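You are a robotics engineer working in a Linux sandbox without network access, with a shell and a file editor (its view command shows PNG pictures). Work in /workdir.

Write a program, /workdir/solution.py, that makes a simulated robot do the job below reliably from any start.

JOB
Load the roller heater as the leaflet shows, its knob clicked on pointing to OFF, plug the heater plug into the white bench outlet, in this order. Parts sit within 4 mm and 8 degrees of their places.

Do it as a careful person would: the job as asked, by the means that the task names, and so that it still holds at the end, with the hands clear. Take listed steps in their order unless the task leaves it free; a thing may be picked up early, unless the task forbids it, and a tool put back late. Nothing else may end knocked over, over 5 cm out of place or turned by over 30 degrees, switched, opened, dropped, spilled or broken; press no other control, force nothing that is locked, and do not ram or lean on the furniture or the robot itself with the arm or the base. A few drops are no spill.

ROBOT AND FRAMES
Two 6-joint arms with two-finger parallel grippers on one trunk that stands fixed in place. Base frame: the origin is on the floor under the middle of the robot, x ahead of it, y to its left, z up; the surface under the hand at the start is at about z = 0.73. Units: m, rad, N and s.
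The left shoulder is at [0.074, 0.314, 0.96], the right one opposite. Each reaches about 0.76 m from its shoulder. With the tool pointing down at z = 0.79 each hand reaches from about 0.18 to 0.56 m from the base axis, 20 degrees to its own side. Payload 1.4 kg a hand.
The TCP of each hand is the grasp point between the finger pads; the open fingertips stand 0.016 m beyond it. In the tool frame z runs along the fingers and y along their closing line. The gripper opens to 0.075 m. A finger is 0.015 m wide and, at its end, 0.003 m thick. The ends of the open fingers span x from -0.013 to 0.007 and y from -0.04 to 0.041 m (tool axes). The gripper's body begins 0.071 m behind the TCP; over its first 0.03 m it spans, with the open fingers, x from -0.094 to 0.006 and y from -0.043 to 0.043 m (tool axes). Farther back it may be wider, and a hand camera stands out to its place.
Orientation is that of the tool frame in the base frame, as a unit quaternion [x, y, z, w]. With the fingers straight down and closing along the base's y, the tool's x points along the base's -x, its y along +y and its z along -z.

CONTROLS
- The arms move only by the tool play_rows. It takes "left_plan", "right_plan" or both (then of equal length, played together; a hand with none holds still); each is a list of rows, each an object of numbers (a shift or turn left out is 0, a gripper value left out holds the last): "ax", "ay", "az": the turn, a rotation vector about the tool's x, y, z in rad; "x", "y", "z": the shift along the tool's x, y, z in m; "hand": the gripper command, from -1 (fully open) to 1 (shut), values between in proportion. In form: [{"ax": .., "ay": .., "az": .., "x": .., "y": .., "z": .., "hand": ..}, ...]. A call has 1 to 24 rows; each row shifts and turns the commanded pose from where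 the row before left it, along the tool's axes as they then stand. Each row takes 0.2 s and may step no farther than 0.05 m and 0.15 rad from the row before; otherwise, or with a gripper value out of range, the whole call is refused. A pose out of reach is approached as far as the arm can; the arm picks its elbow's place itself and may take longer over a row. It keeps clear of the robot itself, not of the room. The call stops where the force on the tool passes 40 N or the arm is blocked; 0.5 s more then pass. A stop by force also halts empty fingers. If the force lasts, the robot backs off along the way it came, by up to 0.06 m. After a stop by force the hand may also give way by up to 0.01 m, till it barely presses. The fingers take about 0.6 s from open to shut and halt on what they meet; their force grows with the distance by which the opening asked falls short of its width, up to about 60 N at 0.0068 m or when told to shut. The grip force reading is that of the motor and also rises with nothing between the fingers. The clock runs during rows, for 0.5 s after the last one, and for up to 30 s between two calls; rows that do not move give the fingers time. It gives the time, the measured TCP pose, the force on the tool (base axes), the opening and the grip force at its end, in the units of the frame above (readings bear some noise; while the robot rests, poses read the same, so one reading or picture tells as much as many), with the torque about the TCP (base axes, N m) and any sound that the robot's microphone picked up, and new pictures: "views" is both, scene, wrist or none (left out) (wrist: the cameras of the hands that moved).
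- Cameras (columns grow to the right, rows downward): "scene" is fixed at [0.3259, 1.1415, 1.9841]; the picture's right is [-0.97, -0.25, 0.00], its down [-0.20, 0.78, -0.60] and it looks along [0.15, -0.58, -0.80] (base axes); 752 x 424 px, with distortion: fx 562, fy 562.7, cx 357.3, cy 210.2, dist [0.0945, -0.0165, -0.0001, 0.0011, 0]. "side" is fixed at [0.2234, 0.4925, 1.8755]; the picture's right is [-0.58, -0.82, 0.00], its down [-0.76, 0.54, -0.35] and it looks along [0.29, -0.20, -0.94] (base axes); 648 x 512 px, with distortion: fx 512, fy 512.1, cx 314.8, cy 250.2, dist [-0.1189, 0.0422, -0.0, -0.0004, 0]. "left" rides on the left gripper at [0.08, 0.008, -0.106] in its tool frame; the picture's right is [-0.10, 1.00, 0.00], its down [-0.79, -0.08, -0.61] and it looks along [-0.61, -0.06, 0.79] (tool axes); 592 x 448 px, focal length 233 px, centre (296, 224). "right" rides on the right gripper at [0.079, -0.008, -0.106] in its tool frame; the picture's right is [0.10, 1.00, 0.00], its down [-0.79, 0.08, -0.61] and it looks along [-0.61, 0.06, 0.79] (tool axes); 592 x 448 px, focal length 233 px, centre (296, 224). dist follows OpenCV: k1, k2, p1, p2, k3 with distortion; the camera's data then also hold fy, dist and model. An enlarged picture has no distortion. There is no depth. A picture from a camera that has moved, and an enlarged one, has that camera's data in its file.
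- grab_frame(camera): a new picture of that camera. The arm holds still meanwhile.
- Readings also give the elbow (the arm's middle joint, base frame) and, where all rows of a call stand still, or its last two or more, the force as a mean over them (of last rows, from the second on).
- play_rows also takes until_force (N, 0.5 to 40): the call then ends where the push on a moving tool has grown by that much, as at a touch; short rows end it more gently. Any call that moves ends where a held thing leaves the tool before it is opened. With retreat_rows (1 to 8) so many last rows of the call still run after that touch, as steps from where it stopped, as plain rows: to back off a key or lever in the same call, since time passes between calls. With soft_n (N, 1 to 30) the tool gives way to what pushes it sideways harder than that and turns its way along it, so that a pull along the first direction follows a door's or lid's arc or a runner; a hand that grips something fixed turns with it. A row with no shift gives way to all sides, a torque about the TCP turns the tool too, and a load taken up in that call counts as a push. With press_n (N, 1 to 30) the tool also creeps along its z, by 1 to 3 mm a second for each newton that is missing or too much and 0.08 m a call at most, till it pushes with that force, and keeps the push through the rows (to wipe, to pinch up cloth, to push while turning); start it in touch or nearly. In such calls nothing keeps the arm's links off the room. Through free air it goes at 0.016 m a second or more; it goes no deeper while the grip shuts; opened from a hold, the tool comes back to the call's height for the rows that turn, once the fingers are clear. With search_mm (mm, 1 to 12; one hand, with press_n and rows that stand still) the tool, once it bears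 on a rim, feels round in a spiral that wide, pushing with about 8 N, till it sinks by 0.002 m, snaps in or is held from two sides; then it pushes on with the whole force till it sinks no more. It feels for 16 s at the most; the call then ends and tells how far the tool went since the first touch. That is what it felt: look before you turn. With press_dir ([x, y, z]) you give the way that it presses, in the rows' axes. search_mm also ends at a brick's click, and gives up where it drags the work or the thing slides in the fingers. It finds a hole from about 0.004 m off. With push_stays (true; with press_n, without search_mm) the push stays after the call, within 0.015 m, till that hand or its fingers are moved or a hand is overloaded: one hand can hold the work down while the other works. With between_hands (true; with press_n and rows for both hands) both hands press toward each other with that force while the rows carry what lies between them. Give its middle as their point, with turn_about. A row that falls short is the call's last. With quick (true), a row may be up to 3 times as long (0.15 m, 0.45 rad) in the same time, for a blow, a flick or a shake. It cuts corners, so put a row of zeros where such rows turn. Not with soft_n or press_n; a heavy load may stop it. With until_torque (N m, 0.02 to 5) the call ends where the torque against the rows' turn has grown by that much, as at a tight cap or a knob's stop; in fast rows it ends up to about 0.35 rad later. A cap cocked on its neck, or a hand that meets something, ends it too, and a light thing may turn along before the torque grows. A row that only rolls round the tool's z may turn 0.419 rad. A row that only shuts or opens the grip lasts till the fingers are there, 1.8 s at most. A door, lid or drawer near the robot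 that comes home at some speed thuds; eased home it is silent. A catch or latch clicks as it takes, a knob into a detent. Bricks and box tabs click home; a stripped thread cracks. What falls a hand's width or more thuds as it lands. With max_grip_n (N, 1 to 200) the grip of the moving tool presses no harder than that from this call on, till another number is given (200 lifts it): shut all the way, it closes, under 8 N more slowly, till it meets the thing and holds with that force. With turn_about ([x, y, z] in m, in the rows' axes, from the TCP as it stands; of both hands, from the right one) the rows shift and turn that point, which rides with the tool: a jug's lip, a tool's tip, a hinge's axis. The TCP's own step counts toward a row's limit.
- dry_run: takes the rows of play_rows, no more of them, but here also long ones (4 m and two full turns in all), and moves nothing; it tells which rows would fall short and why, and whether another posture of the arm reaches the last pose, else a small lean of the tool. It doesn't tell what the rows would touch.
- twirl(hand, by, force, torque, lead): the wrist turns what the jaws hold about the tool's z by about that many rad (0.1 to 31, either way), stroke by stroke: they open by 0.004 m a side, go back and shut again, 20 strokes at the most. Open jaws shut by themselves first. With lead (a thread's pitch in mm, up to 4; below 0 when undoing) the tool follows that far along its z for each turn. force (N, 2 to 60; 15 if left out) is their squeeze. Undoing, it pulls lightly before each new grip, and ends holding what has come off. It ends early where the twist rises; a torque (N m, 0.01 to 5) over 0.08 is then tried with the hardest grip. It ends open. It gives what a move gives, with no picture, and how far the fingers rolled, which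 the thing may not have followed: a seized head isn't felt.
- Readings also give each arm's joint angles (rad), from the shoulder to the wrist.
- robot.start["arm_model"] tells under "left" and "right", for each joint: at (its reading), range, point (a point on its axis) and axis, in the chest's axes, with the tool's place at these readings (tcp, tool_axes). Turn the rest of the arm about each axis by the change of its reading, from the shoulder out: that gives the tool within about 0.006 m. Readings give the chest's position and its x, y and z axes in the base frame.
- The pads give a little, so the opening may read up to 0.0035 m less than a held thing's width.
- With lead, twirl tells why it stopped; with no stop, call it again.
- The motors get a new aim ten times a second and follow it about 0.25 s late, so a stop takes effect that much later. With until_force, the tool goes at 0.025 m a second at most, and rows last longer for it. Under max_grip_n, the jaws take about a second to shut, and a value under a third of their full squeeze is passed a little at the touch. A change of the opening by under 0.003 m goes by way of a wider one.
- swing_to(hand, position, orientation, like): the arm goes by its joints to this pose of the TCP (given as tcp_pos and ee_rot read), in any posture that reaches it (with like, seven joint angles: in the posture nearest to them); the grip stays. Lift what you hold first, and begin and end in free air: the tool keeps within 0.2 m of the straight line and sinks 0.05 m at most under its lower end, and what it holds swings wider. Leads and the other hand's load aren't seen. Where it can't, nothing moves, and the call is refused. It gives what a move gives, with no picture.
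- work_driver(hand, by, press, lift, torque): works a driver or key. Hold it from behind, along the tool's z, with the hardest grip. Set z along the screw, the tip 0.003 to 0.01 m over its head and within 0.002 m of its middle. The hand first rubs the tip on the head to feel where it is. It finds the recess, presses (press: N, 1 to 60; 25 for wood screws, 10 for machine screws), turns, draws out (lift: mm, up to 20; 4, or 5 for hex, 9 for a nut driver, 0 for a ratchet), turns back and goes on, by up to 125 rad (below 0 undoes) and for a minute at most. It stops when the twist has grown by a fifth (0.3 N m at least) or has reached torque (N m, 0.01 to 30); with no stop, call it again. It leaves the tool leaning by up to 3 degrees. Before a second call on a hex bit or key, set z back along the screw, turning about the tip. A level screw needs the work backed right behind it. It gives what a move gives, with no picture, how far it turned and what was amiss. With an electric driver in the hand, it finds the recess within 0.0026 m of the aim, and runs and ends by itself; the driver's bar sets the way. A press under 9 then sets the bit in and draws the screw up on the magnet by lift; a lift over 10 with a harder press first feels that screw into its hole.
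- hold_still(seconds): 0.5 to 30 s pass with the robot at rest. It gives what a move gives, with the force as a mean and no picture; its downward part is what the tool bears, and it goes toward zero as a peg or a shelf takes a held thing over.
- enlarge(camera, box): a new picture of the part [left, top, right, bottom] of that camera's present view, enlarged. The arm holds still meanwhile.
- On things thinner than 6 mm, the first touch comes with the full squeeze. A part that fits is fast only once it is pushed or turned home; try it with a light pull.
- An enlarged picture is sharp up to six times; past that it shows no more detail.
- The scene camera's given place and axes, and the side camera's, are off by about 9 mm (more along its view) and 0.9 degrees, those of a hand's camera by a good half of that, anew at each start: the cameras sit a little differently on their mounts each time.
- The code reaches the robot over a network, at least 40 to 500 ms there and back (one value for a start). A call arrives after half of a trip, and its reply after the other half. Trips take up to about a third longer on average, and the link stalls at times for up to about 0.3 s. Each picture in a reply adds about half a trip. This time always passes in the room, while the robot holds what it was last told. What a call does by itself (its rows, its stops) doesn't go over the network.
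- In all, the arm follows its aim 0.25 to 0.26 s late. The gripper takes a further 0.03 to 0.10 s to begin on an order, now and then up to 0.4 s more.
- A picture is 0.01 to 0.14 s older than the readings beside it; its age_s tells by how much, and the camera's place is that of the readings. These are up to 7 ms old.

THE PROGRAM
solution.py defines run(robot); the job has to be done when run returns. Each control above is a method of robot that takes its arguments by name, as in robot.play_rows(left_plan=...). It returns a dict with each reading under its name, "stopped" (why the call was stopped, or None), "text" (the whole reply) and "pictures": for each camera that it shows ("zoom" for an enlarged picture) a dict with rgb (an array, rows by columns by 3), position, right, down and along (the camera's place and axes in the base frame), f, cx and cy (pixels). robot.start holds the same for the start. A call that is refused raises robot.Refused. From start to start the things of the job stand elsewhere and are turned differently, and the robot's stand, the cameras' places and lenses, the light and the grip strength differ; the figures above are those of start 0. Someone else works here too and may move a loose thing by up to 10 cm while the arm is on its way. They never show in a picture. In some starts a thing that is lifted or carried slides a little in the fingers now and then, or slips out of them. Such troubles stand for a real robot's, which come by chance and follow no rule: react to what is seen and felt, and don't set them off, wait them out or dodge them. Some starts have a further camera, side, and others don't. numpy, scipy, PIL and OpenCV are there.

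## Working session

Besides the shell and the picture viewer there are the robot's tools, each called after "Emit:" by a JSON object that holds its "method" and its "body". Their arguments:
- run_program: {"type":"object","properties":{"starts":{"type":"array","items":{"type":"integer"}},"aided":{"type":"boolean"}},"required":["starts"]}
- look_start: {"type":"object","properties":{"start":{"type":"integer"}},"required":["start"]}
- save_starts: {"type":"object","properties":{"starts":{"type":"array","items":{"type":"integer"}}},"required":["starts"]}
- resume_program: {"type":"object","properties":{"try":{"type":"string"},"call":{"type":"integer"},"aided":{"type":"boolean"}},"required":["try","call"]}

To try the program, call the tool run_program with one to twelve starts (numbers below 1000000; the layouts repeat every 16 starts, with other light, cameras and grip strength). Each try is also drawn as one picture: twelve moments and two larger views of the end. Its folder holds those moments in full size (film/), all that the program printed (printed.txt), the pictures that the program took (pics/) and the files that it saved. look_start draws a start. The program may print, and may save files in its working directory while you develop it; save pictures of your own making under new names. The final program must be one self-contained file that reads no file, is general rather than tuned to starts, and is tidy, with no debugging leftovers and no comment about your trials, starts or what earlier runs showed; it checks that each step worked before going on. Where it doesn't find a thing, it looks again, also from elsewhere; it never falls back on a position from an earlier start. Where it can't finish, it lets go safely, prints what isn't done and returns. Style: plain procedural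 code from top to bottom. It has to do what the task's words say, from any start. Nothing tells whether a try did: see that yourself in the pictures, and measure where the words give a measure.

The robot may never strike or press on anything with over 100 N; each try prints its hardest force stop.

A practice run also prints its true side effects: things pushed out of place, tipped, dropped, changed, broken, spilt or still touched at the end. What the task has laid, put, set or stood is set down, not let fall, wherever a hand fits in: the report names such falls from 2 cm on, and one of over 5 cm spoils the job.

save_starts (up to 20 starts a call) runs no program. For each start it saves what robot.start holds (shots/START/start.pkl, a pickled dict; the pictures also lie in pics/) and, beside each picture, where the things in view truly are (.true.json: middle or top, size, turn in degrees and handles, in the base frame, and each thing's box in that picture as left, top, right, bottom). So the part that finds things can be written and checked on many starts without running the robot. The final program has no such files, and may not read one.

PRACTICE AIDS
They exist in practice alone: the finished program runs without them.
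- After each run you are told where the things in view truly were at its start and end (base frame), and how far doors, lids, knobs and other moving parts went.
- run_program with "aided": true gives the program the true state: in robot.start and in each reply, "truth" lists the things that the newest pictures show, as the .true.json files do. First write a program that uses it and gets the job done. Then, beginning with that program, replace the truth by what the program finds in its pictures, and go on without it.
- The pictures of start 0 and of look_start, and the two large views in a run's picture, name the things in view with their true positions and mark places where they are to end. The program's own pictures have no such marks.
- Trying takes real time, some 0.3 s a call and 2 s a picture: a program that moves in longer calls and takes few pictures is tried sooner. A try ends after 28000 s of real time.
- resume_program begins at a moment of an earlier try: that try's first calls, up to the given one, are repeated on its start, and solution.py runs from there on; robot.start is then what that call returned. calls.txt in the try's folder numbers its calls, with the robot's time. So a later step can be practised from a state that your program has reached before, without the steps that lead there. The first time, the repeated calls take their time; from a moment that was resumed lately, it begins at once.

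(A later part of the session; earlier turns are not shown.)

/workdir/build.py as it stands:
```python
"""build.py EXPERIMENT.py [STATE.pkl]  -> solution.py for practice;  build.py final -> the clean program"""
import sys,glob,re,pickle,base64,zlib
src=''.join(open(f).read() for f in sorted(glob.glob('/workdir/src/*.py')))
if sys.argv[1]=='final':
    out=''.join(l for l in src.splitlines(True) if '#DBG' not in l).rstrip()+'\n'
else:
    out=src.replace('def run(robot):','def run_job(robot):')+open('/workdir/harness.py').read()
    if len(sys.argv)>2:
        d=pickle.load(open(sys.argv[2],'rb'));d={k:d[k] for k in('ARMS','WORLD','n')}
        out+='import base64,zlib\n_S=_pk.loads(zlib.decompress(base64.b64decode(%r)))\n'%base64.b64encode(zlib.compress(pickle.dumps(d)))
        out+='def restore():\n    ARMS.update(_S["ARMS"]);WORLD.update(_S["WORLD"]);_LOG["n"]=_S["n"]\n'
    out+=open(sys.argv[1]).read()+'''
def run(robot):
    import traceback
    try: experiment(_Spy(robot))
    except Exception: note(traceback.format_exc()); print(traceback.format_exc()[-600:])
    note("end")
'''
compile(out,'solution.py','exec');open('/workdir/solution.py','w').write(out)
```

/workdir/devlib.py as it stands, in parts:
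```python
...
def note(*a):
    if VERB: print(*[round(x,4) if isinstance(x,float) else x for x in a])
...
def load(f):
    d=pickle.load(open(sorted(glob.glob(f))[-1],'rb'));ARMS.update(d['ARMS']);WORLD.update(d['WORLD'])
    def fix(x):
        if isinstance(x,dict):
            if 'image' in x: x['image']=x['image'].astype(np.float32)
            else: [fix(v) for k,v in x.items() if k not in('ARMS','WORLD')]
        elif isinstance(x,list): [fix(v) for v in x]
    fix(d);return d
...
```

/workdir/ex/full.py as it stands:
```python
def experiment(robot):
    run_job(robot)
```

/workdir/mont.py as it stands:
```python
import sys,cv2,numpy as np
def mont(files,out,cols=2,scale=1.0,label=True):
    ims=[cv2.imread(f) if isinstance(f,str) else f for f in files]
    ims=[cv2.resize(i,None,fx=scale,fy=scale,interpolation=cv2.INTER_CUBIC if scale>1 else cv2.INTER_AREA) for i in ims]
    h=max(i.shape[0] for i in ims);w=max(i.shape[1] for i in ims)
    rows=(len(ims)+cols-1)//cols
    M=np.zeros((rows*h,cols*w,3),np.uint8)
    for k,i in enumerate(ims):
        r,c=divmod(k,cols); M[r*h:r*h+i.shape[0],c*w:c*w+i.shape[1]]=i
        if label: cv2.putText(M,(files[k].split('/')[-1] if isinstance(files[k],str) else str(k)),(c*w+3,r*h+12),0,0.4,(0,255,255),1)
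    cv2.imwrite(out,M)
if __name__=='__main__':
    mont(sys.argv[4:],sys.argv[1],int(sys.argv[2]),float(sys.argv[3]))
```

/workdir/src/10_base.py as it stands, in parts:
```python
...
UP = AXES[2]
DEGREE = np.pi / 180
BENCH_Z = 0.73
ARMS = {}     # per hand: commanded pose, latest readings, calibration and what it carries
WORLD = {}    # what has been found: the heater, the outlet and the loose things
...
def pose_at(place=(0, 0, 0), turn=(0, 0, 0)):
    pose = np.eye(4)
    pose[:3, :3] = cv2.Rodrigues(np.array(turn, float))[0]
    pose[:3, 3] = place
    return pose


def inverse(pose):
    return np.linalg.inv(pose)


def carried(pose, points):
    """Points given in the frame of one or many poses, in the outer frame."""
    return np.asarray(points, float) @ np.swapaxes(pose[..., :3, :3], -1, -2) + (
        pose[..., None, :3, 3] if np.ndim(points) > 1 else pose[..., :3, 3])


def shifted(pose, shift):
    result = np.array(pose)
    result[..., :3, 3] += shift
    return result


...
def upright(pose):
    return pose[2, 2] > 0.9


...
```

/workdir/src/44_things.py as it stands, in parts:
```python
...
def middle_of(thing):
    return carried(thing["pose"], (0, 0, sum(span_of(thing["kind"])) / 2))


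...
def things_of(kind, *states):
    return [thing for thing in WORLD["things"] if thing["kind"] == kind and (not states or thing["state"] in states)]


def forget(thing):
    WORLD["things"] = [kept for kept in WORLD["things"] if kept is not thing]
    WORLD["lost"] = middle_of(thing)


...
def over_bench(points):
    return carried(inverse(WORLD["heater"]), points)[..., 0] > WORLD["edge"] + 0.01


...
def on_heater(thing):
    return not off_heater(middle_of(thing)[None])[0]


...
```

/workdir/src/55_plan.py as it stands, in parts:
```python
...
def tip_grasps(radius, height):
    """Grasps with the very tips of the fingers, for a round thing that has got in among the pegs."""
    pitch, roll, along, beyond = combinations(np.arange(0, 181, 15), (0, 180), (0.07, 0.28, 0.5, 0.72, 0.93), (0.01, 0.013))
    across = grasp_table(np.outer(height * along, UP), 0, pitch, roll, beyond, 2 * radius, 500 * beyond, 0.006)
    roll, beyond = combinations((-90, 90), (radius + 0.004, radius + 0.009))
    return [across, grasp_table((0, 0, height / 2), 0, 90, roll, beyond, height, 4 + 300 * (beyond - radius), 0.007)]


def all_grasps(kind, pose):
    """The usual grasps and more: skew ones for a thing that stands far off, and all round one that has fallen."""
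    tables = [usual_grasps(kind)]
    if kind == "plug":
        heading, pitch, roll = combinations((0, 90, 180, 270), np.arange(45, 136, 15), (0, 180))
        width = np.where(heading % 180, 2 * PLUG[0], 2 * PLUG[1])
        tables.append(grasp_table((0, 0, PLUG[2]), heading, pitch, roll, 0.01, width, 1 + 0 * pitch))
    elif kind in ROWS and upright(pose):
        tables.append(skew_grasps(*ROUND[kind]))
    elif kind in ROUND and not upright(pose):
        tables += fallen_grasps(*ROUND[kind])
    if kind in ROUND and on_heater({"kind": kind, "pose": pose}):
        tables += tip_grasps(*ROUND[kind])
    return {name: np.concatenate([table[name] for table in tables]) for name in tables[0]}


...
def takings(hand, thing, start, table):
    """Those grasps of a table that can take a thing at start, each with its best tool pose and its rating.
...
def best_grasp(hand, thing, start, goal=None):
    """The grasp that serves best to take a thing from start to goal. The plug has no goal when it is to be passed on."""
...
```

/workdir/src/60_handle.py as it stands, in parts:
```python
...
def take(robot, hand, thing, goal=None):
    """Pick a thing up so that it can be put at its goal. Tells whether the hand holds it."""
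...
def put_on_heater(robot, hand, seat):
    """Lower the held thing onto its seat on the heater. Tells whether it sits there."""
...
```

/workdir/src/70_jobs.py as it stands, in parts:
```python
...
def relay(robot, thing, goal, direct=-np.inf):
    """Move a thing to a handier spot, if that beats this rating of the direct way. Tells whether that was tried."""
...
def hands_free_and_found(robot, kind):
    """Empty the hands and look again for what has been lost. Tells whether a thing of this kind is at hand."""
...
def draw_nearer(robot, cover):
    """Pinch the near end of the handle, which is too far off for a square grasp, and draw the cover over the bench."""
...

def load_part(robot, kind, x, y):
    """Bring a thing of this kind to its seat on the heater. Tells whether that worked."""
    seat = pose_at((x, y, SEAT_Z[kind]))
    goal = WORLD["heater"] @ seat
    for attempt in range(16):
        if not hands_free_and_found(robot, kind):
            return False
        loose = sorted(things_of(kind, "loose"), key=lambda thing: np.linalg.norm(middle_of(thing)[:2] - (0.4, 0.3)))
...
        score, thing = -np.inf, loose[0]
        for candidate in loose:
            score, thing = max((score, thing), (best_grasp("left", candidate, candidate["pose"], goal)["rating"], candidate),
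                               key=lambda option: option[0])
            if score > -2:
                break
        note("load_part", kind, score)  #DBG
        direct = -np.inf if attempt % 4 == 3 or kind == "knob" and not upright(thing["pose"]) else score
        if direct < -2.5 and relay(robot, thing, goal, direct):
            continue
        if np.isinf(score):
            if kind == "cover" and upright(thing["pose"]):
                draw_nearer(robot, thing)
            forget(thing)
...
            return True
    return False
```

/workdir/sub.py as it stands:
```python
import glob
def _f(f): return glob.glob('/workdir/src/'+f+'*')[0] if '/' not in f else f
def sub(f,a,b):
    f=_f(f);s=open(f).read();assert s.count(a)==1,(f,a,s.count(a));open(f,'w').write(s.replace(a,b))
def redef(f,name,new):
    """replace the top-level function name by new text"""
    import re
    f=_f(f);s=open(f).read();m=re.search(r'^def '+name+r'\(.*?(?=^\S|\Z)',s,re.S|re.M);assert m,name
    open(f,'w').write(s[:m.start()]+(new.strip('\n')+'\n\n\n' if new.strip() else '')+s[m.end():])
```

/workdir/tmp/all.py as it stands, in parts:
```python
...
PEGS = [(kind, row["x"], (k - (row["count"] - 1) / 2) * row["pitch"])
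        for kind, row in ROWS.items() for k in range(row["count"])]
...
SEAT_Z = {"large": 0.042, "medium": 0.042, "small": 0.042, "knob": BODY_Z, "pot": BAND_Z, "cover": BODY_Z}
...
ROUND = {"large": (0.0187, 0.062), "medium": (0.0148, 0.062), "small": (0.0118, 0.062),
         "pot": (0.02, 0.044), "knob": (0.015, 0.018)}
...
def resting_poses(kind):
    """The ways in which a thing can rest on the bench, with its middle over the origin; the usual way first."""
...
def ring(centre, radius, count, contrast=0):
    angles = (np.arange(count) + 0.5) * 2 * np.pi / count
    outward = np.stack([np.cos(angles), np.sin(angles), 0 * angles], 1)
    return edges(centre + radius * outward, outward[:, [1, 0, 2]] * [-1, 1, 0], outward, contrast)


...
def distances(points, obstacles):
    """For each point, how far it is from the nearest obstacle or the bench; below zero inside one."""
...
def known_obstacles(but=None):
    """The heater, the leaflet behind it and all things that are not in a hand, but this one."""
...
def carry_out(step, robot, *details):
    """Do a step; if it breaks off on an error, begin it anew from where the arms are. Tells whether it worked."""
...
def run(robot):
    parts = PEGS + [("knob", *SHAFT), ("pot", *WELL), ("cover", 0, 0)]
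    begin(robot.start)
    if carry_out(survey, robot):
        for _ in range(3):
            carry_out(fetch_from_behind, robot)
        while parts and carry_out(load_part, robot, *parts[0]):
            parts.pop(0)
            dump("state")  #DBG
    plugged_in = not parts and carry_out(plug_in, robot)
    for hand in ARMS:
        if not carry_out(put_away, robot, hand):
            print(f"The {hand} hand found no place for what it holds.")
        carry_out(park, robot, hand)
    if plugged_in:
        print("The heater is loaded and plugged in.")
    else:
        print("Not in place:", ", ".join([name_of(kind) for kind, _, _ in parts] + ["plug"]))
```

```bash
cd /workdir; cat > e16.py <<'E'
from sub import *
redef('70','load_part','''def handiest(kind, goal):
    """The loose thing of this kind to take next, and how well the left hand can bring it straight to the goal."""
    loose = sorted(things_of(kind, "loose"), key=lambda thing: np.linalg.norm(middle_of(thing)[:2] - (0.4, 0.3)))
    loose = [thing for thing in loose if on_heater(thing)] or loose
    best = loose[0], -np.inf
    for thing in loose:
        best = max(best, (thing, best_grasp("left", thing, thing["pose"], goal)["rating"]), key=lambda option: option[1])
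        if best[1] > -2:
            break
    return best


def load_part(robot, kind, x, y):
    """Bring a thing of this kind to its seat on the heater. Tells whether that worked."""
    seat, failures = pose_at((x, y, SEAT_Z[kind])), 0
    goal = WORLD["heater"] @ seat
    for _ in range(16):
        if not hands_free_and_found(robot, kind):
            return False
        thing, score = handiest(kind, goal)
        note("load_part", kind, score)  #DBG
        direct = -np.inf if failures > 2 or kind == "knob" and not upright(thing["pose"]) else score
        if direct < -2.5 and relay(robot, thing, goal, direct):
            failures = 0
        elif np.isinf(score):
            if kind == "cover" and upright(thing["pose"]):
                draw_nearer(robot, thing)
            forget(thing)
        elif take(robot, "left", thing, goal) and put_on_heater(robot, "left", seat):
            return True
        else:
            failures += 1
    return False
''')
E
python e16.py; ls runs/*/d*_world.pkl | awk -F'start' '{split($2,a,"/"); print a[1]%16, $0}' | sort -n -k1,1 -s | awk '{l[$1]=$2} END{for(k in l) print k,l[k]}' | sort -n > tmp/worlds.txt; wc -l tmp/worlds.txt; cat > t98.py <<'E'
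exec(open('devlib.py').read())
VERB=False
import collections
W=[l.split()[1] for l in open('tmp/worlds.txt')]
rng=np.random.default_rng(int(sys.argv[1]));res=collections.Counter();bad=[]
for i in range(int(sys.argv[2])):
    load(W[i%len(W)]);H=WORLD['heater'];WORLD['unexplored']=[];WORLD.setdefault('edge',-.29)
    n=rng.integers(0,14);done=[]
    for k,x,y in PEGS[:n]:
        t=min(things_of(k,'loose'),key=lambda t:np.linalg.norm(middle_of(t)[:2]-(0.4,0.3)));t.update(pose=H@pose_at((x,y,SEAT_Z[k])),state='placed')
    kind=PEGS[n][0] if n<13 else 'pot'
    t=min(things_of(kind,'loose'),key=lambda t:np.linalg.norm(middle_of(t)[:2]-(0.4,0.3)));obs=known_obstacles(t)
    pts=np.vstack([ring([0,0,z],ROUND[kind][0],12)[:,:3] for z in np.linspace(0,ROUND[kind][1],9)])
    free=lambda p:distances(carried(p,pts)+0.0015*UP,obs).min()>0.001
    for _ in range(200):
        u=rng.uniform();c=(1-u)*t['pose'][:3,3]+u*H[:3,3]+np.r_[rng.normal(0,.03,2),0];yaw=rng.uniform(0,6.28)
        p=pose_at((*c[:2],BENCH_Z),yaw*UP)@resting_poses(kind)[2]
        if free(p):break
    way=np.array([-np.sin(yaw),np.cos(yaw),0])*rng.choice([-1,1])
    for _ in range(int(rng.exponential(.07)/.002)):
        if not free(shifted(p,.002*way)):break
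        p=shifted(p,.002*way)
    t['pose']=p
    if not over_bench(middle_of(t)): res['off']+=1;continue
    can=lambda tab:any(len(takings(h,t,p,tab)['rating']) for h in ARMS)
    if can(all_grasps(kind,p)): res['ok']+=1;continue
    tg=tip_grasps(*ROUND[kind]);tg={k:np.concatenate([x[k] for x in tg]) for k in tg[0]}
    if can(tg): r='tips'
    else:
        WORLD['things']=[x for x in WORLD['things'] if x is t or x['state']!='loose' or x['kind'] not in ROUND]
        r='neighbours' if can(all_grasps(kind,p)) or can(tg) else 'none'
    res[r]+=1;bad.append((r,kind,np.round(middle_of(t)[:2],2).tolist(),np.round(carried(inverse(H),middle_of(t))[:2],2).tolist(),round(yaw/DEGREE%180)))
print(res)
for b in sorted(bad):print(b)
E
(OMP_NUM_THREADS=1 python t98.py 1 150 > tmp/o1 2>&1 & OMP_NUM_THREADS=1 python t98.py 2 150 > tmp/o2 2>&1; wait); cat tmp/o1 tmp/o2
```

```text
16 tmp/worlds.txt
Counter({'ok': 139, 'off': 6, 'none': 5})
('none', 'large', [0.69, 0.19], [0.12, -0.11], 57)
('none', 'large', [0.77, 0.31], [0.19, -0.03], 73)
('none', 'medium', [0.71, 0.22], [0.13, -0.07], 16)
('none', 'medium', [0.78, 0.13], [0.23, -0.21], 55)
('none', 'medium', [0.79, 0.24], [0.19, -0.05], 83)
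Counter({'ok': 136, 'off': 6, 'none': 5, 'tips': 3})
('none', 'medium', [0.71, 0.35], [0.12, -0.03], 52)
('none', 'medium', [0.74, 0.22], [0.18, -0.13], 138)
('none', 'medium', [0.77, 0.27], [0.19, -0.1], 48)
('none', 'medium', [0.79, 0.29], [0.19, 0.01], 95)
('none', 'small', [0.73, -0.01], [0.19, -0.22], 30)
('tips', 'medium', [0.64, 0.01], [0.09, -0.22], 147)
('tips', 'small', [0.46, 0.41], [-0.14, 0.0], 4)
('tips', 'small', [0.57, -0.08], [0.05, -0.4], 27)
```

```bash
cd /workdir; python - <<'E'
from sub import *
sub('55','''    if kind in ROUND and on_heater({"kind": kind, "pose": pose}):''','''    if kind in ROUND and (not upright(pose) or on_heater({"kind": kind, "pose": pose})):''')
sub('55','for a round thing that has got in among the pegs.','for a round thing that has got in among pegs or other things.')
sub('90','''        if not carry_out(put_away, robot, hand):
            print(f"The {hand} hand found no place for what it holds.")
        carry_out(park, robot, hand)
''','''        for step in (put_away, park, put_away, park):
            carry_out(step, robot, hand)
        if ARMS[hand]["load"] is not None:
            print(f"The {hand} hand found no place for what it holds.")
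''')
E
cp -r src old/src_c12; python build.py ex/full.py
```

```text
(no output)
```

Emit:
{"method": "run_program", "body": {"starts": [680,681,682,683,684,685,686,687,688,689,690,691]}}

```text
start 680: the program ran to its end; ended at 916 s after 523 calls; force stops 0; side effects: none; picture: runs/065_start680/film.png
truly, at the start (base frame, m): large heated roller middle [0.459, 0.346, 0.761], turned 177.0 degrees; large heated roller middle [0.402, 0.06, 0.761], turned 6.0 degrees; large heated roller middle [0.687, 0.092, 0.761], turned 43.0 degrees; large heated roller middle [0.511, 0.048, 0.761], turned -140.0 degrees; medium heated roller middle [0.685, -0.169, 0.761], turned 67.0 degrees; medium heated roller middle [0.39, -0.086, 0.761], turned 54.0 degrees; medium heated roller middle [0.361, -0.156, 0.761], turned -59.0 degrees; medium heated roller middle [0.505, 0.417, 0.761], turned -25.0 degrees; small heated roller middle [0.481, -0.036, 0.761], turned -66.0 degrees; small heated roller middle [0.423, 0.127, 0.761], turned -8.0 degrees; small heated roller middle [0.388, 0.258, 0.761], turned 16.0 degrees; small heated roller middle [0.44, -0.198, 0.761], turned -159.0 degrees; small heated roller middle [0.436, 0.229, 0.761], turned -37.0 degrees; roller pin pot middle [0.457, 0.454, 0.752], turned 116.0 degrees; clear roller cover middle [0.568, 0.66, 0.779], turned -92.0 degrees; heat knob middle [0.385, 0.362, 0.739], turned 123.0 degrees
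truly, at the end (base frame, m): large heated roller middle [0.629, 0.228, 0.803], turned 157.0 degrees; large heated roller middle [0.638, 0.282, 0.803], turned 16.0 degrees; large heated roller middle [0.659, 0.39, 0.803], turned 22.0 degrees; large heated roller middle [0.648, 0.336, 0.803], turned -140.0 degrees; medium heated roller middle [0.605, 0.4, 0.803], turned 131.0 degrees; medium heated roller middle [0.585, 0.291, 0.803], turned 96.0 degrees; medium heated roller middle [0.595, 0.345, 0.803], turned -9.0 degrees; medium heated roller middle [0.575, 0.237, 0.803], turned -26.0 degrees; small heated roller middle [0.552, 0.369, 0.803], turned -37.0 degrees; small heated roller middle [0.544, 0.327, 0.803], turned 12.0 degrees; small heated roller middle [0.528, 0.242, 0.803], turned 16.0 degrees; small heated roller middle [0.56, 0.411, 0.803], turned -118.0 degrees; small heated roller middle [0.537, 0.285, 0.803], turned -38.0 degrees; roller pin pot middle [0.612, 0.161, 0.774], turned 105.0 degrees; clear roller cover middle [0.594, 0.317, 0.815], turned -100.0 degrees; heat knob middle [0.524, 0.177, 0.775], turned -101.0 degrees
The heater is loaded and plugged in.

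start 681: the program ran to its end; ended at 947 s after 559 calls; force stops 0; side effects: none; picture: runs/065_start681/film.png
truly, at the start (base frame, m): large heated roller middle [0.385, -0.202, 0.761], turned -176.0 degrees; large heated roller middle [0.407, 0.258, 0.761], turned 107.0 degrees; large heated roller middle [0.39, 0.137, 0.761], turned 101.0 degrees; large heated roller middle [0.552, -0.24, 0.761], turned 48.0 degrees; medium heated roller middle [0.488, -0.107, 0.761], turned -125.0 degrees; medium heated roller middle [0.458, 0.091, 0.761], turned -80.0 degrees; medium heated roller middle [0.367, 0.201, 0.761], turned -149.0 degrees; medium heated roller middle [0.301, 0.158, 0.761], turned -40.0 degrees; small heated roller middle [0.311, 0.003, 0.761], turned -125.0 degrees; small heated roller middle [0.32, -0.118, 0.761], turned 42.0 degrees; small heated roller middle [0.337, 0.065, 0.761], turned -20.0 degrees; small heated roller middle [0.433, 0.034, 0.761], turned 56.0 degrees; small heated roller middle [0.429, -0.149, 0.761], turned -97.0 degrees; roller pin pot middle [0.375, 0.378, 0.752], turned 123.0 degrees; clear roller cover middle [0.597, 0.629, 0.779], turned 48.0 degrees; heat knob middle [0.426, 0.464, 0.739], turned 140.0 degrees
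truly, at the end (base frame, m): large heated roller middle [0.613, 0.301, 0.803], turned -146.0 degrees; large heated roller middle [0.593, 0.192, 0.803], turned 86.0 degrees; large heated roller middle [0.603, 0.247, 0.803], turned 111.0 degrees; large heated roller middle [0.623, 0.355, 0.803], turned 77.0 degrees; medium heated roller middle [0.57, 0.364, 0.803], turned -95.0 degrees; medium heated roller middle [0.56, 0.311, 0.803], turned -19.0 degrees; medium heated roller middle [0.54, 0.202, 0.803], turned -140.0 degrees; medium heated roller middle [0.55, 0.256, 0.803], turned 10.0 degrees; small heated roller middle [0.509, 0.292, 0.803], turned -85.0 degrees; small heated roller middle [0.517, 0.334, 0.803], turned 93.0 degrees; small heated roller middle [0.494, 0.207, 0.803], turned 10.0 degrees; small heated roller middle [0.501, 0.249, 0.803], turned 76.0 degrees; small heated roller middle [0.525, 0.376, 0.803], turned -57.0 degrees; roller pin pot middle [0.577, 0.126, 0.774], turned 153.0 degrees; clear roller cover middle [0.559, 0.282, 0.815], turned 79.0 degrees; heat knob middle [0.488, 0.142, 0.775], turned -101.0 degrees
The heater is loaded and plugged in.

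start 682: the program ran to its end; ended at 1094 s after 563 calls; force stops 0; side effects: none; picture: runs/065_start682/film.png
truly, at the start (base frame, m): large heated roller middle [0.361, -0.018, 0.761], turned -80.0 degrees; large heated roller middle [0.679, -0.143, 0.761], turned -29.0 degrees; large heated roller middle [0.513, 0.138, 0.761], turned -86.0 degrees; large heated roller middle [0.29, -0.078, 0.761], turned 144.0 degrees; medium heated roller middle [0.365, -0.157, 0.761], turned 72.0 degrees; medium heated roller middle [0.739, 0.278, 0.761], turned 134.0 degrees; medium heated roller middle [0.404, 0.309, 0.761], turned 17.0 degrees; medium heated roller middle [0.413, 0.233, 0.761], turned -7.0 degrees; small heated roller middle [0.461, 0.075, 0.761], turned 6.0 degrees; small heated roller middle [0.292, 0.066, 0.761], turned -112.0 degrees; small heated roller middle [0.488, -0.088, 0.761], turned -100.0 degrees; small heated roller middle [0.456, -0.017, 0.761], turned -102.0 degrees; small heated roller middle [0.466, 0.172, 0.761], turned -158.0 degrees; roller pin pot middle [0.391, 0.478, 0.752], turned -118.0 degrees; clear roller cover middle [0.585, 0.77, 0.779], turned -98.0 degrees; heat knob middle [0.416, 0.409, 0.739], turned -53.0 degrees
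truly, at the end (base frame, m): large heated roller middle [0.638, 0.353, 0.803], turned -49.0 degrees; large heated roller middle [0.659, 0.461, 0.803], turned 32.0 degrees; large heated roller middle [0.628, 0.299, 0.803], turned -66.0 degrees; large heated roller middle [0.648, 0.407, 0.803], turned -166.0 degrees; medium heated roller middle [0.606, 0.47, 0.803], turned 123.0 degrees; medium heated roller middle [0.595, 0.416, 0.803], turned 74.0 degrees; medium heated roller middle [0.576, 0.308, 0.803], turned 6.0 degrees; medium heated roller middle [0.585, 0.362, 0.803], turned -7.0 degrees; small heated roller middle [0.537, 0.355, 0.803], turned 26.0 degrees; small heated roller middle [0.545, 0.398, 0.803], turned -72.0 degrees; small heated roller middle [0.56, 0.483, 0.803], turned -71.0 degrees; small heated roller middle [0.552, 0.44, 0.803], turned -72.0 degrees; small heated roller middle [0.528, 0.313, 0.803], turned -139.0 degrees; roller pin pot middle [0.613, 0.232, 0.774], turned -128.0 degrees; clear roller cover middle [0.596, 0.388, 0.815], turned -100.0 degrees; heat knob middle [0.524, 0.248, 0.775], turned -100.0 degrees
The heater is loaded and plugged in.

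start 683: the program ran to its end; ended at 37 s after 21 calls; force stops 0; side effects: none; picture: runs/065_start683/film.png
truly, at the start (base frame, m): large heated roller middle [0.585, -0.285, 0.761], turned 70.0 degrees; large heated roller middle [0.501, -0.248, 0.761], turned -162.0 degrees; large heated roller middle [0.455, -0.016, 0.761], turned 27.0 degrees; large heated roller middle [0.395, -0.05, 0.761], turned 134.0 degrees; medium heated roller middle [0.403, 0.028, 0.761], turned -86.0 degrees; medium heated roller middle [0.534, 0.002, 0.761], turned 134.0 degrees; medium heated roller middle [0.445, -0.097, 0.761], turned 117.0 degrees; medium heated roller middle [0.479, 0.349, 0.761], turned -47.0 degrees; small heated roller middle [0.405, 0.318, 0.761], turned 3.0 degrees; small heated roller middle [0.427, 0.12, 0.761], turned -100.0 degrees; small heated roller middle [0.36, 0.107, 0.761], turned 112.0 degrees; small heated roller middle [0.337, -0.078, 0.761], turned -58.0 degrees; small heated roller middle [0.377, -0.169, 0.761], turned 17.0 degrees; roller pin pot middle [0.424, 0.47, 0.752], turned 93.0 degrees; clear roller cover middle [0.625, 0.566, 0.779], turned -131.0 degrees; heat knob middle [0.394, 0.193, 0.739], turned -31.0 degrees
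truly, at the end (base frame, m): large heated roller middle [0.585, -0.285, 0.761], turned 70.0 degrees; large heated roller middle [0.501, -0.248, 0.761], turned -162.0 degrees; large heated roller middle [0.455, -0.016, 0.761], turned 27.0 degrees; large heated roller middle [0.395, -0.05, 0.761], turned 134.0 degrees; medium heated roller middle [0.403, 0.028, 0.761], turned -86.0 degrees; medium heated roller middle [0.534, 0.002, 0.761], turned 134.0 degrees; medium heated roller middle [0.445, -0.097, 0.761], turned 117.0 degrees; medium heated roller middle [0.479, 0.349, 0.761], turned -47.0 degrees; small heated roller middle [0.405, 0.318, 0.761], turned 3.0 degrees; small heated roller middle [0.427, 0.12, 0.761], turned -100.0 degrees; small heated roller middle [0.36, 0.107, 0.761], turned 112.0 degrees; small heated roller middle [0.337, -0.078, 0.761], turned -58.0 degrees; small heated roller middle [0.377, -0.169, 0.761], turned 17.0 degrees; roller pin pot middle [0.424, 0.47, 0.752], turned 93.0 degrees; clear roller cover middle [0.625, 0.566, 0.779], turned -131.0 degrees; heat knob middle [0.394, 0.193, 0.739], turned -31.0 degrees
Not in place: large roller, large roller, large roller, large roller, medium roller, medium roller, medium roller, medium roller, small roller, small roller, small roller, small roller, small roller, knob, pot, cover, plug

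start 684: the program ran to its end; ended at 904 s after 538 calls; force stops 0; side effects: none; picture: runs/065_start684/film.png
truly, at the start (base frame, m): large heated roller middle [0.397, 0.197, 0.761], turned 118.0 degrees; large heated roller middle [0.382, -0.221, 0.761], turned 163.0 degrees; large heated roller middle [0.654, -0.176, 0.761], turned 82.0 degrees; large heated roller middle [0.486, 0.053, 0.761], turned -37.0 degrees; medium heated roller middle [0.465, -0.048, 0.761], turned 175.0 degrees; medium heated roller middle [0.45, 0.323, 0.761], turned -20.0 degrees; medium heated roller middle [0.418, -0.159, 0.761], turned 130.0 degrees; medium heated roller middle [0.338, 0.042, 0.761], turned -148.0 degrees; small heated roller middle [0.501, -0.084, 0.761], turned 122.0 degrees; small heated roller middle [0.553, -0.211, 0.761], turned -104.0 degrees; small heated roller middle [0.386, 0.085, 0.761], turned -38.0 degrees; small heated roller middle [0.525, -0.137, 0.761], turned 140.0 degrees; small heated roller middle [0.385, -0.121, 0.761], turned 140.0 degrees; roller pin pot middle [0.423, 0.493, 0.752], turned 139.0 degrees; clear roller cover middle [0.584, 0.652, 0.779], turned 59.0 degrees; heat knob middle [0.428, 0.389, 0.739], turned 61.0 degrees
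truly, at the end (base frame, m): large heated roller middle [0.629, 0.228, 0.803], turned 129.0 degrees; large heated roller middle [0.648, 0.336, 0.803], turned -138.0 degrees; large heated roller middle [0.658, 0.39, 0.803], turned 132.0 degrees; large heated roller middle [0.638, 0.282, 0.803], turned -17.0 degrees; medium heated roller middle [0.595, 0.346, 0.803], turned -155.0 degrees; medium heated roller middle [0.575, 0.238, 0.803], turned -30.0 degrees; medium heated roller middle [0.606, 0.4, 0.803], turned 170.0 degrees; medium heated roller middle [0.585, 0.292, 0.803], turned -118.0 degrees; small heated roller middle [0.537, 0.285, 0.803], turned 152.0 degrees; small heated roller middle [0.559, 0.412, 0.803], turned -64.0 degrees; small heated roller middle [0.529, 0.243, 0.803], turned -17.0 degrees; small heated roller middle [0.552, 0.369, 0.803], turned 169.0 degrees; small heated roller middle [0.544, 0.327, 0.803], turned 180.0 degrees; roller pin pot middle [0.612, 0.16, 0.774], turned 119.0 degrees; clear roller cover middle [0.595, 0.318, 0.815], turned -100.0 degrees; heat knob middle [0.524, 0.177, 0.775], turned -101.0 degrees
The heater is loaded and plugged in.

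start 685: the program ran to its end; ended at 928 s after 517 calls; force stops 0; side effects: none; picture: runs/065_start685/film.png
truly, at the start (base frame, m): large heated roller middle [0.398, -0.228, 0.761], turned 25.0 degrees; large heated roller middle [0.277, 0.124, 0.761], turned 84.0 degrees; large heated roller middle [0.368, 0.398, 0.761], turned 83.0 degrees; large heated roller middle [0.324, -0.054, 0.761], turned 33.0 degrees; medium heated roller middle [0.346, 0.102, 0.761], turned 68.0 degrees; medium heated roller middle [0.351, 0.01, 0.761], turned -66.0 degrees; medium heated roller middle [0.254, -0.023, 0.761], turned 68.0 degrees; medium heated roller middle [0.318, 0.328, 0.761], turned 161.0 degrees; small heated roller middle [0.44, 0.042, 0.761], turned 75.0 degrees; small heated roller middle [0.397, -0.06, 0.761], turned 16.0 degrees; small heated roller middle [0.318, -0.168, 0.761], turned -160.0 degrees; small heated roller middle [0.295, 0.051, 0.761], turned -148.0 degrees; small heated roller middle [0.523, -0.19, 0.761], turned -30.0 degrees; roller pin pot middle [0.391, 0.48, 0.752], turned -175.0 degrees; clear roller cover middle [0.577, 0.608, 0.779], turned -100.0 degrees; heat knob middle [0.407, 0.743, 0.739], turned -56.0 degrees
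truly, at the end (base frame, m): large heated roller middle [0.587, 0.39, 0.803], turned 146.0 degrees; large heated roller middle [0.568, 0.282, 0.803], turned -175.0 degrees; large heated roller middle [0.557, 0.228, 0.803], turned 55.0 degrees; large heated roller middle [0.578, 0.336, 0.803], turned 155.0 degrees; medium heated roller middle [0.515, 0.292, 0.803], turned 89.0 degrees; medium heated roller middle [0.525, 0.346, 0.803], turned -25.0 degrees; medium heated roller middle [0.535, 0.4, 0.803], turned 130.0 degrees; medium heated roller middle [0.504, 0.237, 0.803], turned -168.0 degrees; small heated roller middle [0.458, 0.242, 0.803], turned 96.0 degrees; small heated roller middle [0.474, 0.327, 0.803], turned 49.0 degrees; small heated roller middle [0.481, 0.369, 0.803], turned -99.0 degrees; small heated roller middle [0.466, 0.285, 0.803], turned -107.0 degrees; small heated roller middle [0.489, 0.412, 0.803], turned -19.0 degrees; roller pin pot middle [0.541, 0.161, 0.774], turned 166.0 degrees; clear roller cover middle [0.525, 0.317, 0.815], turned -101.0 degrees; heat knob middle [0.453, 0.177, 0.775], turned -100.0 degrees
The heater is loaded and plugged in.

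start 686: the program ran to its end; ended at 1218 s after 590 calls; force stops 0; side effects: none; picture: runs/065_start686/film.png
truly, at the start (base frame, m): large heated roller middle [0.449, -0.087, 0.761], turned -82.0 degrees; large heated roller middle [0.399, 0.068, 0.761], turned -102.0 degrees; large heated roller middle [0.441, 0.253, 0.761], turned -166.0 degrees; large heated roller middle [0.481, -0.173, 0.761], turned -21.0 degrees; medium heated roller middle [0.388, -0.284, 0.761], turned 45.0 degrees; medium heated roller middle [0.363, -0.062, 0.761], turned 136.0 degrees; medium heated roller middle [0.32, -0.17, 0.761], turned -4.0 degrees; medium heated roller middle [0.781, 0.141, 0.761], turned 104.0 degrees; small heated roller middle [0.395, -0.209, 0.761], turned 153.0 degrees; small heated roller middle [0.495, 0.062, 0.761], turned -77.0 degrees; small heated roller middle [0.598, -0.291, 0.761], turned 57.0 degrees; small heated roller middle [0.388, -0.113, 0.761], turned -109.0 degrees; small heated roller middle [0.402, 0.164, 0.761], turned -126.0 degrees; roller pin pot middle [0.457, 0.365, 0.752], turned 82.0 degrees; clear roller cover middle [0.605, 0.566, 0.779], turned -127.0 degrees; heat knob middle [0.44, 0.474, 0.739], turned 53.0 degrees
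truly, at the end (base frame, m): large heated roller middle [0.648, 0.265, 0.803], turned -44.0 degrees; large heated roller middle [0.638, 0.212, 0.803], turned -93.0 degrees; large heated roller middle [0.629, 0.157, 0.803], turned -177.0 degrees; large heated roller middle [0.658, 0.319, 0.803], turned 17.0 degrees; medium heated roller middle [0.605, 0.329, 0.803], turned 103.0 degrees; medium heated roller middle [0.585, 0.221, 0.803], turned 175.0 degrees; medium heated roller middle [0.595, 0.275, 0.803], turned 45.0 degrees; medium heated roller middle [0.575, 0.166, 0.803], turned 75.0 degrees; small heated roller middle [0.552, 0.298, 0.803], turned -168.0 degrees; small heated roller middle [0.537, 0.214, 0.803], turned -58.0 degrees; small heated roller middle [0.56, 0.341, 0.803], turned 125.0 degrees; small heated roller middle [0.544, 0.256, 0.803], turned -80.0 degrees; small heated roller middle [0.529, 0.172, 0.803], turned -117.0 degrees; roller pin pot middle [0.612, 0.09, 0.774], turned 80.0 degrees; clear roller cover middle [0.595, 0.246, 0.815], turned 80.0 degrees; heat knob middle [0.524, 0.107, 0.775], turned -100.0 degrees
The heater is loaded and plugged in.

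start 687: the program ran to its end; ended at 960 s after 540 calls; force stops 0; side effects: none; picture: runs/065_start687/film.png
truly, at the start (base frame, m): large heated roller middle [0.292, -0.116, 0.761], turned -91.0 degrees; large heated roller middle [0.405, -0.213, 0.761], turned -60.0 degrees; large heated roller middle [0.391, 0.259, 0.761], turned -162.0 degrees; large heated roller middle [0.424, -0.13, 0.761], turned 109.0 degrees; medium heated roller middle [0.383, 0.128, 0.761], turned -61.0 degrees; medium heated roller middle [0.412, 0.03, 0.761], turned -136.0 degrees; medium heated roller middle [0.441, 0.222, 0.761], turned 77.0 degrees; medium heated roller middle [0.721, 0.242, 0.761], turned -9.0 degrees; small heated roller middle [0.4, 0.375, 0.761], turned -162.0 degrees; small heated roller middle [0.481, -0.019, 0.761], turned -141.0 degrees; small heated roller middle [0.492, -0.092, 0.761], turned 174.0 degrees; small heated roller middle [0.431, 0.158, 0.761], turned 139.0 degrees; small heated roller middle [0.361, -0.037, 0.761], turned -169.0 degrees; roller pin pot middle [0.499, 0.601, 0.752], turned 141.0 degrees; clear roller cover middle [0.684, 0.702, 0.779], turned -138.0 degrees; heat knob middle [0.464, 0.325, 0.739], turned -133.0 degrees
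truly, at the end (base frame, m): large heated roller middle [0.639, 0.282, 0.803], turned -53.0 degrees; large heated roller middle [0.659, 0.39, 0.803], turned -11.0 degrees; large heated roller middle [0.628, 0.228, 0.803], turned -159.0 degrees; large heated roller middle [0.648, 0.336, 0.803], turned 119.0 degrees; medium heated roller middle [0.595, 0.345, 0.803], turned -62.0 degrees; medium heated roller middle [0.605, 0.4, 0.803], turned -107.0 degrees; medium heated roller middle [0.575, 0.238, 0.803], turned 76.0 degrees; medium heated roller middle [0.586, 0.292, 0.803], turned -42.0 degrees; small heated roller middle [0.529, 0.242, 0.803], turned 177.0 degrees; small heated roller middle [0.544, 0.327, 0.803], turned -118.0 degrees; small heated roller middle [0.56, 0.412, 0.803], turned -155.0 degrees; small heated roller middle [0.537, 0.284, 0.803], turned 148.0 degrees; small heated roller middle [0.552, 0.37, 0.803], turned -129.0 degrees; roller pin pot middle [0.612, 0.161, 0.774], turned 120.0 degrees; clear roller cover middle [0.594, 0.317, 0.815], turned -100.0 degrees; heat knob middle [0.524, 0.177, 0.775], turned -102.0 degrees
The heater is loaded and plugged in.

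start 688: the program ran to its end; ended at 876 s after 517 calls; force stops 0; side effects: none; picture: runs/065_start688/film.png
truly, at the start (base frame, m): large heated roller middle [0.477, 0.337, 0.761], turned -142.0 degrees; large heated roller middle [0.433, 0.075, 0.761], turned -24.0 degrees; large heated roller middle [0.508, 0.097, 0.761], turned -69.0 degrees; large heated roller middle [0.436, -0.225, 0.761], turned 172.0 degrees; medium heated roller middle [0.479, -0.094, 0.761], turned 158.0 degrees; medium heated roller middle [0.441, 0.292, 0.761], turned 103.0 degrees; medium heated roller middle [0.376, 0.279, 0.761], turned 64.0 degrees; medium heated roller middle [0.454, 0.406, 0.761], turned -67.0 degrees; small heated roller middle [0.417, 0.215, 0.761], turned -25.0 degrees; small heated roller middle [0.397, -0.074, 0.761], turned -104.0 degrees; small heated roller middle [0.34, 0.004, 0.761], turned -75.0 degrees; small heated roller middle [0.335, -0.125, 0.761], turned 124.0 degrees; small heated roller middle [0.365, 0.099, 0.761], turned 174.0 degrees; roller pin pot middle [0.486, 0.692, 0.752], turned 125.0 degrees; clear roller cover middle [0.648, 0.608, 0.779], turned -100.0 degrees; heat knob middle [0.381, 0.443, 0.739], turned 22.0 degrees
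truly, at the end (base frame, m): large heated roller middle [0.628, 0.228, 0.803], turned -165.0 degrees; large heated roller middle [0.638, 0.282, 0.803], turned -7.0 degrees; large heated roller middle [0.648, 0.336, 0.803], turned -62.0 degrees; large heated roller middle [0.659, 0.39, 0.803], turned -151.0 degrees; medium heated roller middle [0.605, 0.4, 0.803], turned -165.0 degrees; medium heated roller middle [0.586, 0.291, 0.803], turned 91.0 degrees; medium heated roller middle [0.576, 0.238, 0.803], turned 61.0 degrees; medium heated roller middle [0.595, 0.346, 0.803], turned -90.0 degrees; small heated roller middle [0.529, 0.242, 0.803], turned -18.0 degrees; small heated roller middle [0.552, 0.369, 0.803], turned -68.0 degrees; small heated roller middle [0.544, 0.327, 0.803], turned -38.0 degrees; small heated roller middle [0.56, 0.412, 0.803], turned 170.0 degrees; small heated roller middle [0.537, 0.285, 0.803], turned -168.0 degrees; roller pin pot middle [0.612, 0.16, 0.774], turned 92.0 degrees; clear roller cover middle [0.596, 0.317, 0.815], turned -101.0 degrees; heat knob middle [0.524, 0.177, 0.775], turned -101.0 degrees
The heater is loaded and plugged in.

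start 689: the program ran to its end; ended at 854 s after 517 calls; force stops 0; side effects: none; picture: runs/065_start689/film.png
truly, at the start (base frame, m): large heated roller middle [0.33, 0.051, 0.761], turned 64.0 degrees; large heated roller middle [0.377, -0.134, 0.761], turned 84.0 degrees; large heated roller middle [0.713, 0.347, 0.761], turned -117.0 degrees; large heated roller middle [0.297, -0.083, 0.761], turned -55.0 degrees; medium heated roller middle [0.513, -0.08, 0.761], turned -48.0 degrees; medium heated roller middle [0.737, 0.131, 0.761], turned 143.0 degrees; medium heated roller middle [0.447, 0.154, 0.761], turned -94.0 degrees; medium heated roller middle [0.389, 0.265, 0.761], turned -14.0 degrees; small heated roller middle [0.367, 0.118, 0.761], turned 38.0 degrees; small heated roller middle [0.517, 0.13, 0.761], turned 170.0 degrees; small heated roller middle [0.441, 0.387, 0.761], turned 1.0 degrees; small heated roller middle [0.494, 0.025, 0.761], turned -97.0 degrees; small heated roller middle [0.356, 0.313, 0.761], turned 96.0 degrees; roller pin pot middle [0.408, 0.491, 0.752], turned -127.0 degrees; clear roller cover middle [0.621, 0.697, 0.779], turned -93.0 degrees; heat knob middle [0.457, 0.444, 0.739], turned 51.0 degrees
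truly, at the end (base frame, m): large heated roller middle [0.638, 0.353, 0.803], turned 94.0 degrees; large heated roller middle [0.658, 0.461, 0.803], turned 132.0 degrees; large heated roller middle [0.628, 0.299, 0.803], turned -119.0 degrees; large heated roller middle [0.648, 0.407, 0.803], turned -7.0 degrees; medium heated roller middle [0.605, 0.47, 0.803], turned -20.0 degrees; medium heated roller middle [0.596, 0.416, 0.803], turned 141.0 degrees; medium heated roller middle [0.586, 0.362, 0.803], turned -84.0 degrees; medium heated roller middle [0.576, 0.308, 0.803], turned 4.0 degrees; small heated roller middle [0.544, 0.397, 0.803], turned 58.0 degrees; small heated roller middle [0.552, 0.44, 0.803], turned -123.0 degrees; small heated roller middle [0.537, 0.355, 0.803], turned -20.0 degrees; small heated roller middle [0.56, 0.483, 0.803], turned -78.0 degrees; small heated roller middle [0.529, 0.313, 0.803], turned 95.0 degrees; roller pin pot middle [0.612, 0.231, 0.774], turned -138.0 degrees; clear roller cover middle [0.595, 0.388, 0.815], turned -100.0 degrees; heat knob middle [0.524, 0.248, 0.775], turned -101.0 degrees
The heater is loaded and plugged in.

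start 690: the program ran to its end; ended at 967 s after 549 calls; force stops 0; side effects: none; picture: runs/065_start690/film.png
truly, at the start (base frame, m): large heated roller middle [0.442, -0.094, 0.761], turned -117.0 degrees; large heated roller middle [0.344, 0.052, 0.761], turned -35.0 degrees; large heated roller middle [0.403, 0.113, 0.761], turned 99.0 degrees; large heated roller middle [0.461, -0.193, 0.761], turned -52.0 degrees; medium heated roller middle [0.359, -0.028, 0.761], turned 80.0 degrees; medium heated roller middle [0.507, -0.013, 0.761], turned 134.0 degrees; medium heated roller middle [0.632, -0.248, 0.761], turned 97.0 degrees; medium heated roller middle [0.395, 0.379, 0.761], turned -28.0 degrees; small heated roller middle [0.413, -0.28, 0.761], turned -171.0 degrees; small heated roller middle [0.34, -0.106, 0.761], turned 141.0 degrees; small heated roller middle [0.354, -0.178, 0.761], turned 53.0 degrees; small heated roller middle [0.431, 0.199, 0.761], turned 62.0 degrees; small heated roller middle [0.305, -0.133, 0.761], turned -156.0 degrees; roller pin pot middle [0.483, 0.654, 0.752], turned -117.0 degrees; clear roller cover middle [0.632, 0.551, 0.779], turned -104.0 degrees; heat knob middle [0.471, 0.447, 0.739], turned 125.0 degrees
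truly, at the end (base frame, m): large heated roller middle [0.648, 0.266, 0.803], turned -92.0 degrees; large heated roller middle [0.639, 0.211, 0.803], turned -16.0 degrees; large heated roller middle [0.629, 0.157, 0.803], turned 118.0 degrees; large heated roller middle [0.658, 0.32, 0.803], turned -22.0 degrees; medium heated roller middle [0.595, 0.275, 0.803], turned 120.0 degrees; medium heated roller middle [0.586, 0.221, 0.803], turned 153.0 degrees; medium heated roller middle [0.606, 0.329, 0.803], turned 156.0 degrees; medium heated roller middle [0.576, 0.166, 0.803], turned -48.0 degrees; small heated roller middle [0.56, 0.341, 0.803], turned -121.0 degrees; small heated roller middle [0.537, 0.214, 0.803], turned -110.0 degrees; small heated roller middle [0.552, 0.298, 0.803], turned 92.0 degrees; small heated roller middle [0.529, 0.171, 0.803], turned 70.0 degrees; small heated roller middle [0.544, 0.256, 0.803], turned -117.0 degrees; roller pin pot middle [0.612, 0.09, 0.774], turned -146.0 degrees; clear roller cover middle [0.594, 0.246, 0.815], turned -100.0 degrees; heat knob middle [0.524, 0.107, 0.775], turned -100.0 degrees
The heater is loaded and plugged in.

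start 691: the program ran to its end; ended at 842 s after 506 calls; force stops 0; side effects: none; picture: runs/065_start691/film.png
truly, at the start (base frame, m): large heated roller middle [0.35, 0.126, 0.761], turned -117.0 degrees; large heated roller middle [0.405, 0.067, 0.761], turned 56.0 degrees; large heated roller middle [0.37, 0.195, 0.761], turned 131.0 degrees; large heated roller middle [0.287, -0.008, 0.761], turned 176.0 degrees; medium heated roller middle [0.395, -0.063, 0.761], turned 141.0 degrees; medium heated roller middle [0.379, 0.439, 0.761], turned 35.0 degrees; medium heated roller middle [0.324, -0.092, 0.761], turned -119.0 degrees; medium heated roller middle [0.469, 0.021, 0.761], turned -147.0 degrees; small heated roller middle [0.476, -0.219, 0.761], turned 164.0 degrees; small heated roller middle [0.335, 0.039, 0.761], turned 67.0 degrees; small heated roller middle [0.344, 0.261, 0.761], turned 77.0 degrees; small heated roller middle [0.264, 0.054, 0.761], turned -21.0 degrees; small heated roller middle [0.428, -0.007, 0.761], turned -108.0 degrees; roller pin pot middle [0.423, 0.714, 0.752], turned -158.0 degrees; clear roller cover middle [0.576, 0.754, 0.779], turned 135.0 degrees; heat knob middle [0.523, 0.553, 0.739], turned -62.0 degrees
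truly, at the end (base frame, m): large heated roller middle [0.604, 0.317, 0.803], turned -39.0 degrees; large heated roller middle [0.613, 0.371, 0.803], turned 131.0 degrees; large heated roller middle [0.593, 0.263, 0.803], turned 160.0 degrees; large heated roller middle [0.623, 0.425, 0.803], turned -76.0 degrees; medium heated roller middle [0.56, 0.381, 0.803], turned 170.0 degrees; medium heated roller middle [0.54, 0.273, 0.803], turned 14.0 degrees; medium heated roller middle [0.57, 0.435, 0.803], turned -77.0 degrees; medium heated roller middle [0.55, 0.327, 0.803], turned -158.0 degrees; small heated roller middle [0.525, 0.447, 0.803], turned -156.0 degrees; small heated roller middle [0.501, 0.32, 0.803], turned 98.0 degrees; small heated roller middle [0.493, 0.278, 0.803], turned 107.0 degrees; small heated roller middle [0.509, 0.362, 0.803], turned 37.0 degrees; small heated roller middle [0.516, 0.405, 0.803], turned -80.0 degrees; roller pin pot middle [0.578, 0.196, 0.774], turned 162.0 degrees; clear roller cover middle [0.559, 0.353, 0.815], turned 80.0 degrees; heat knob middle [0.488, 0.213, 0.775], turned -100.0 degrees
The heater is loaded and plugged in.
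```

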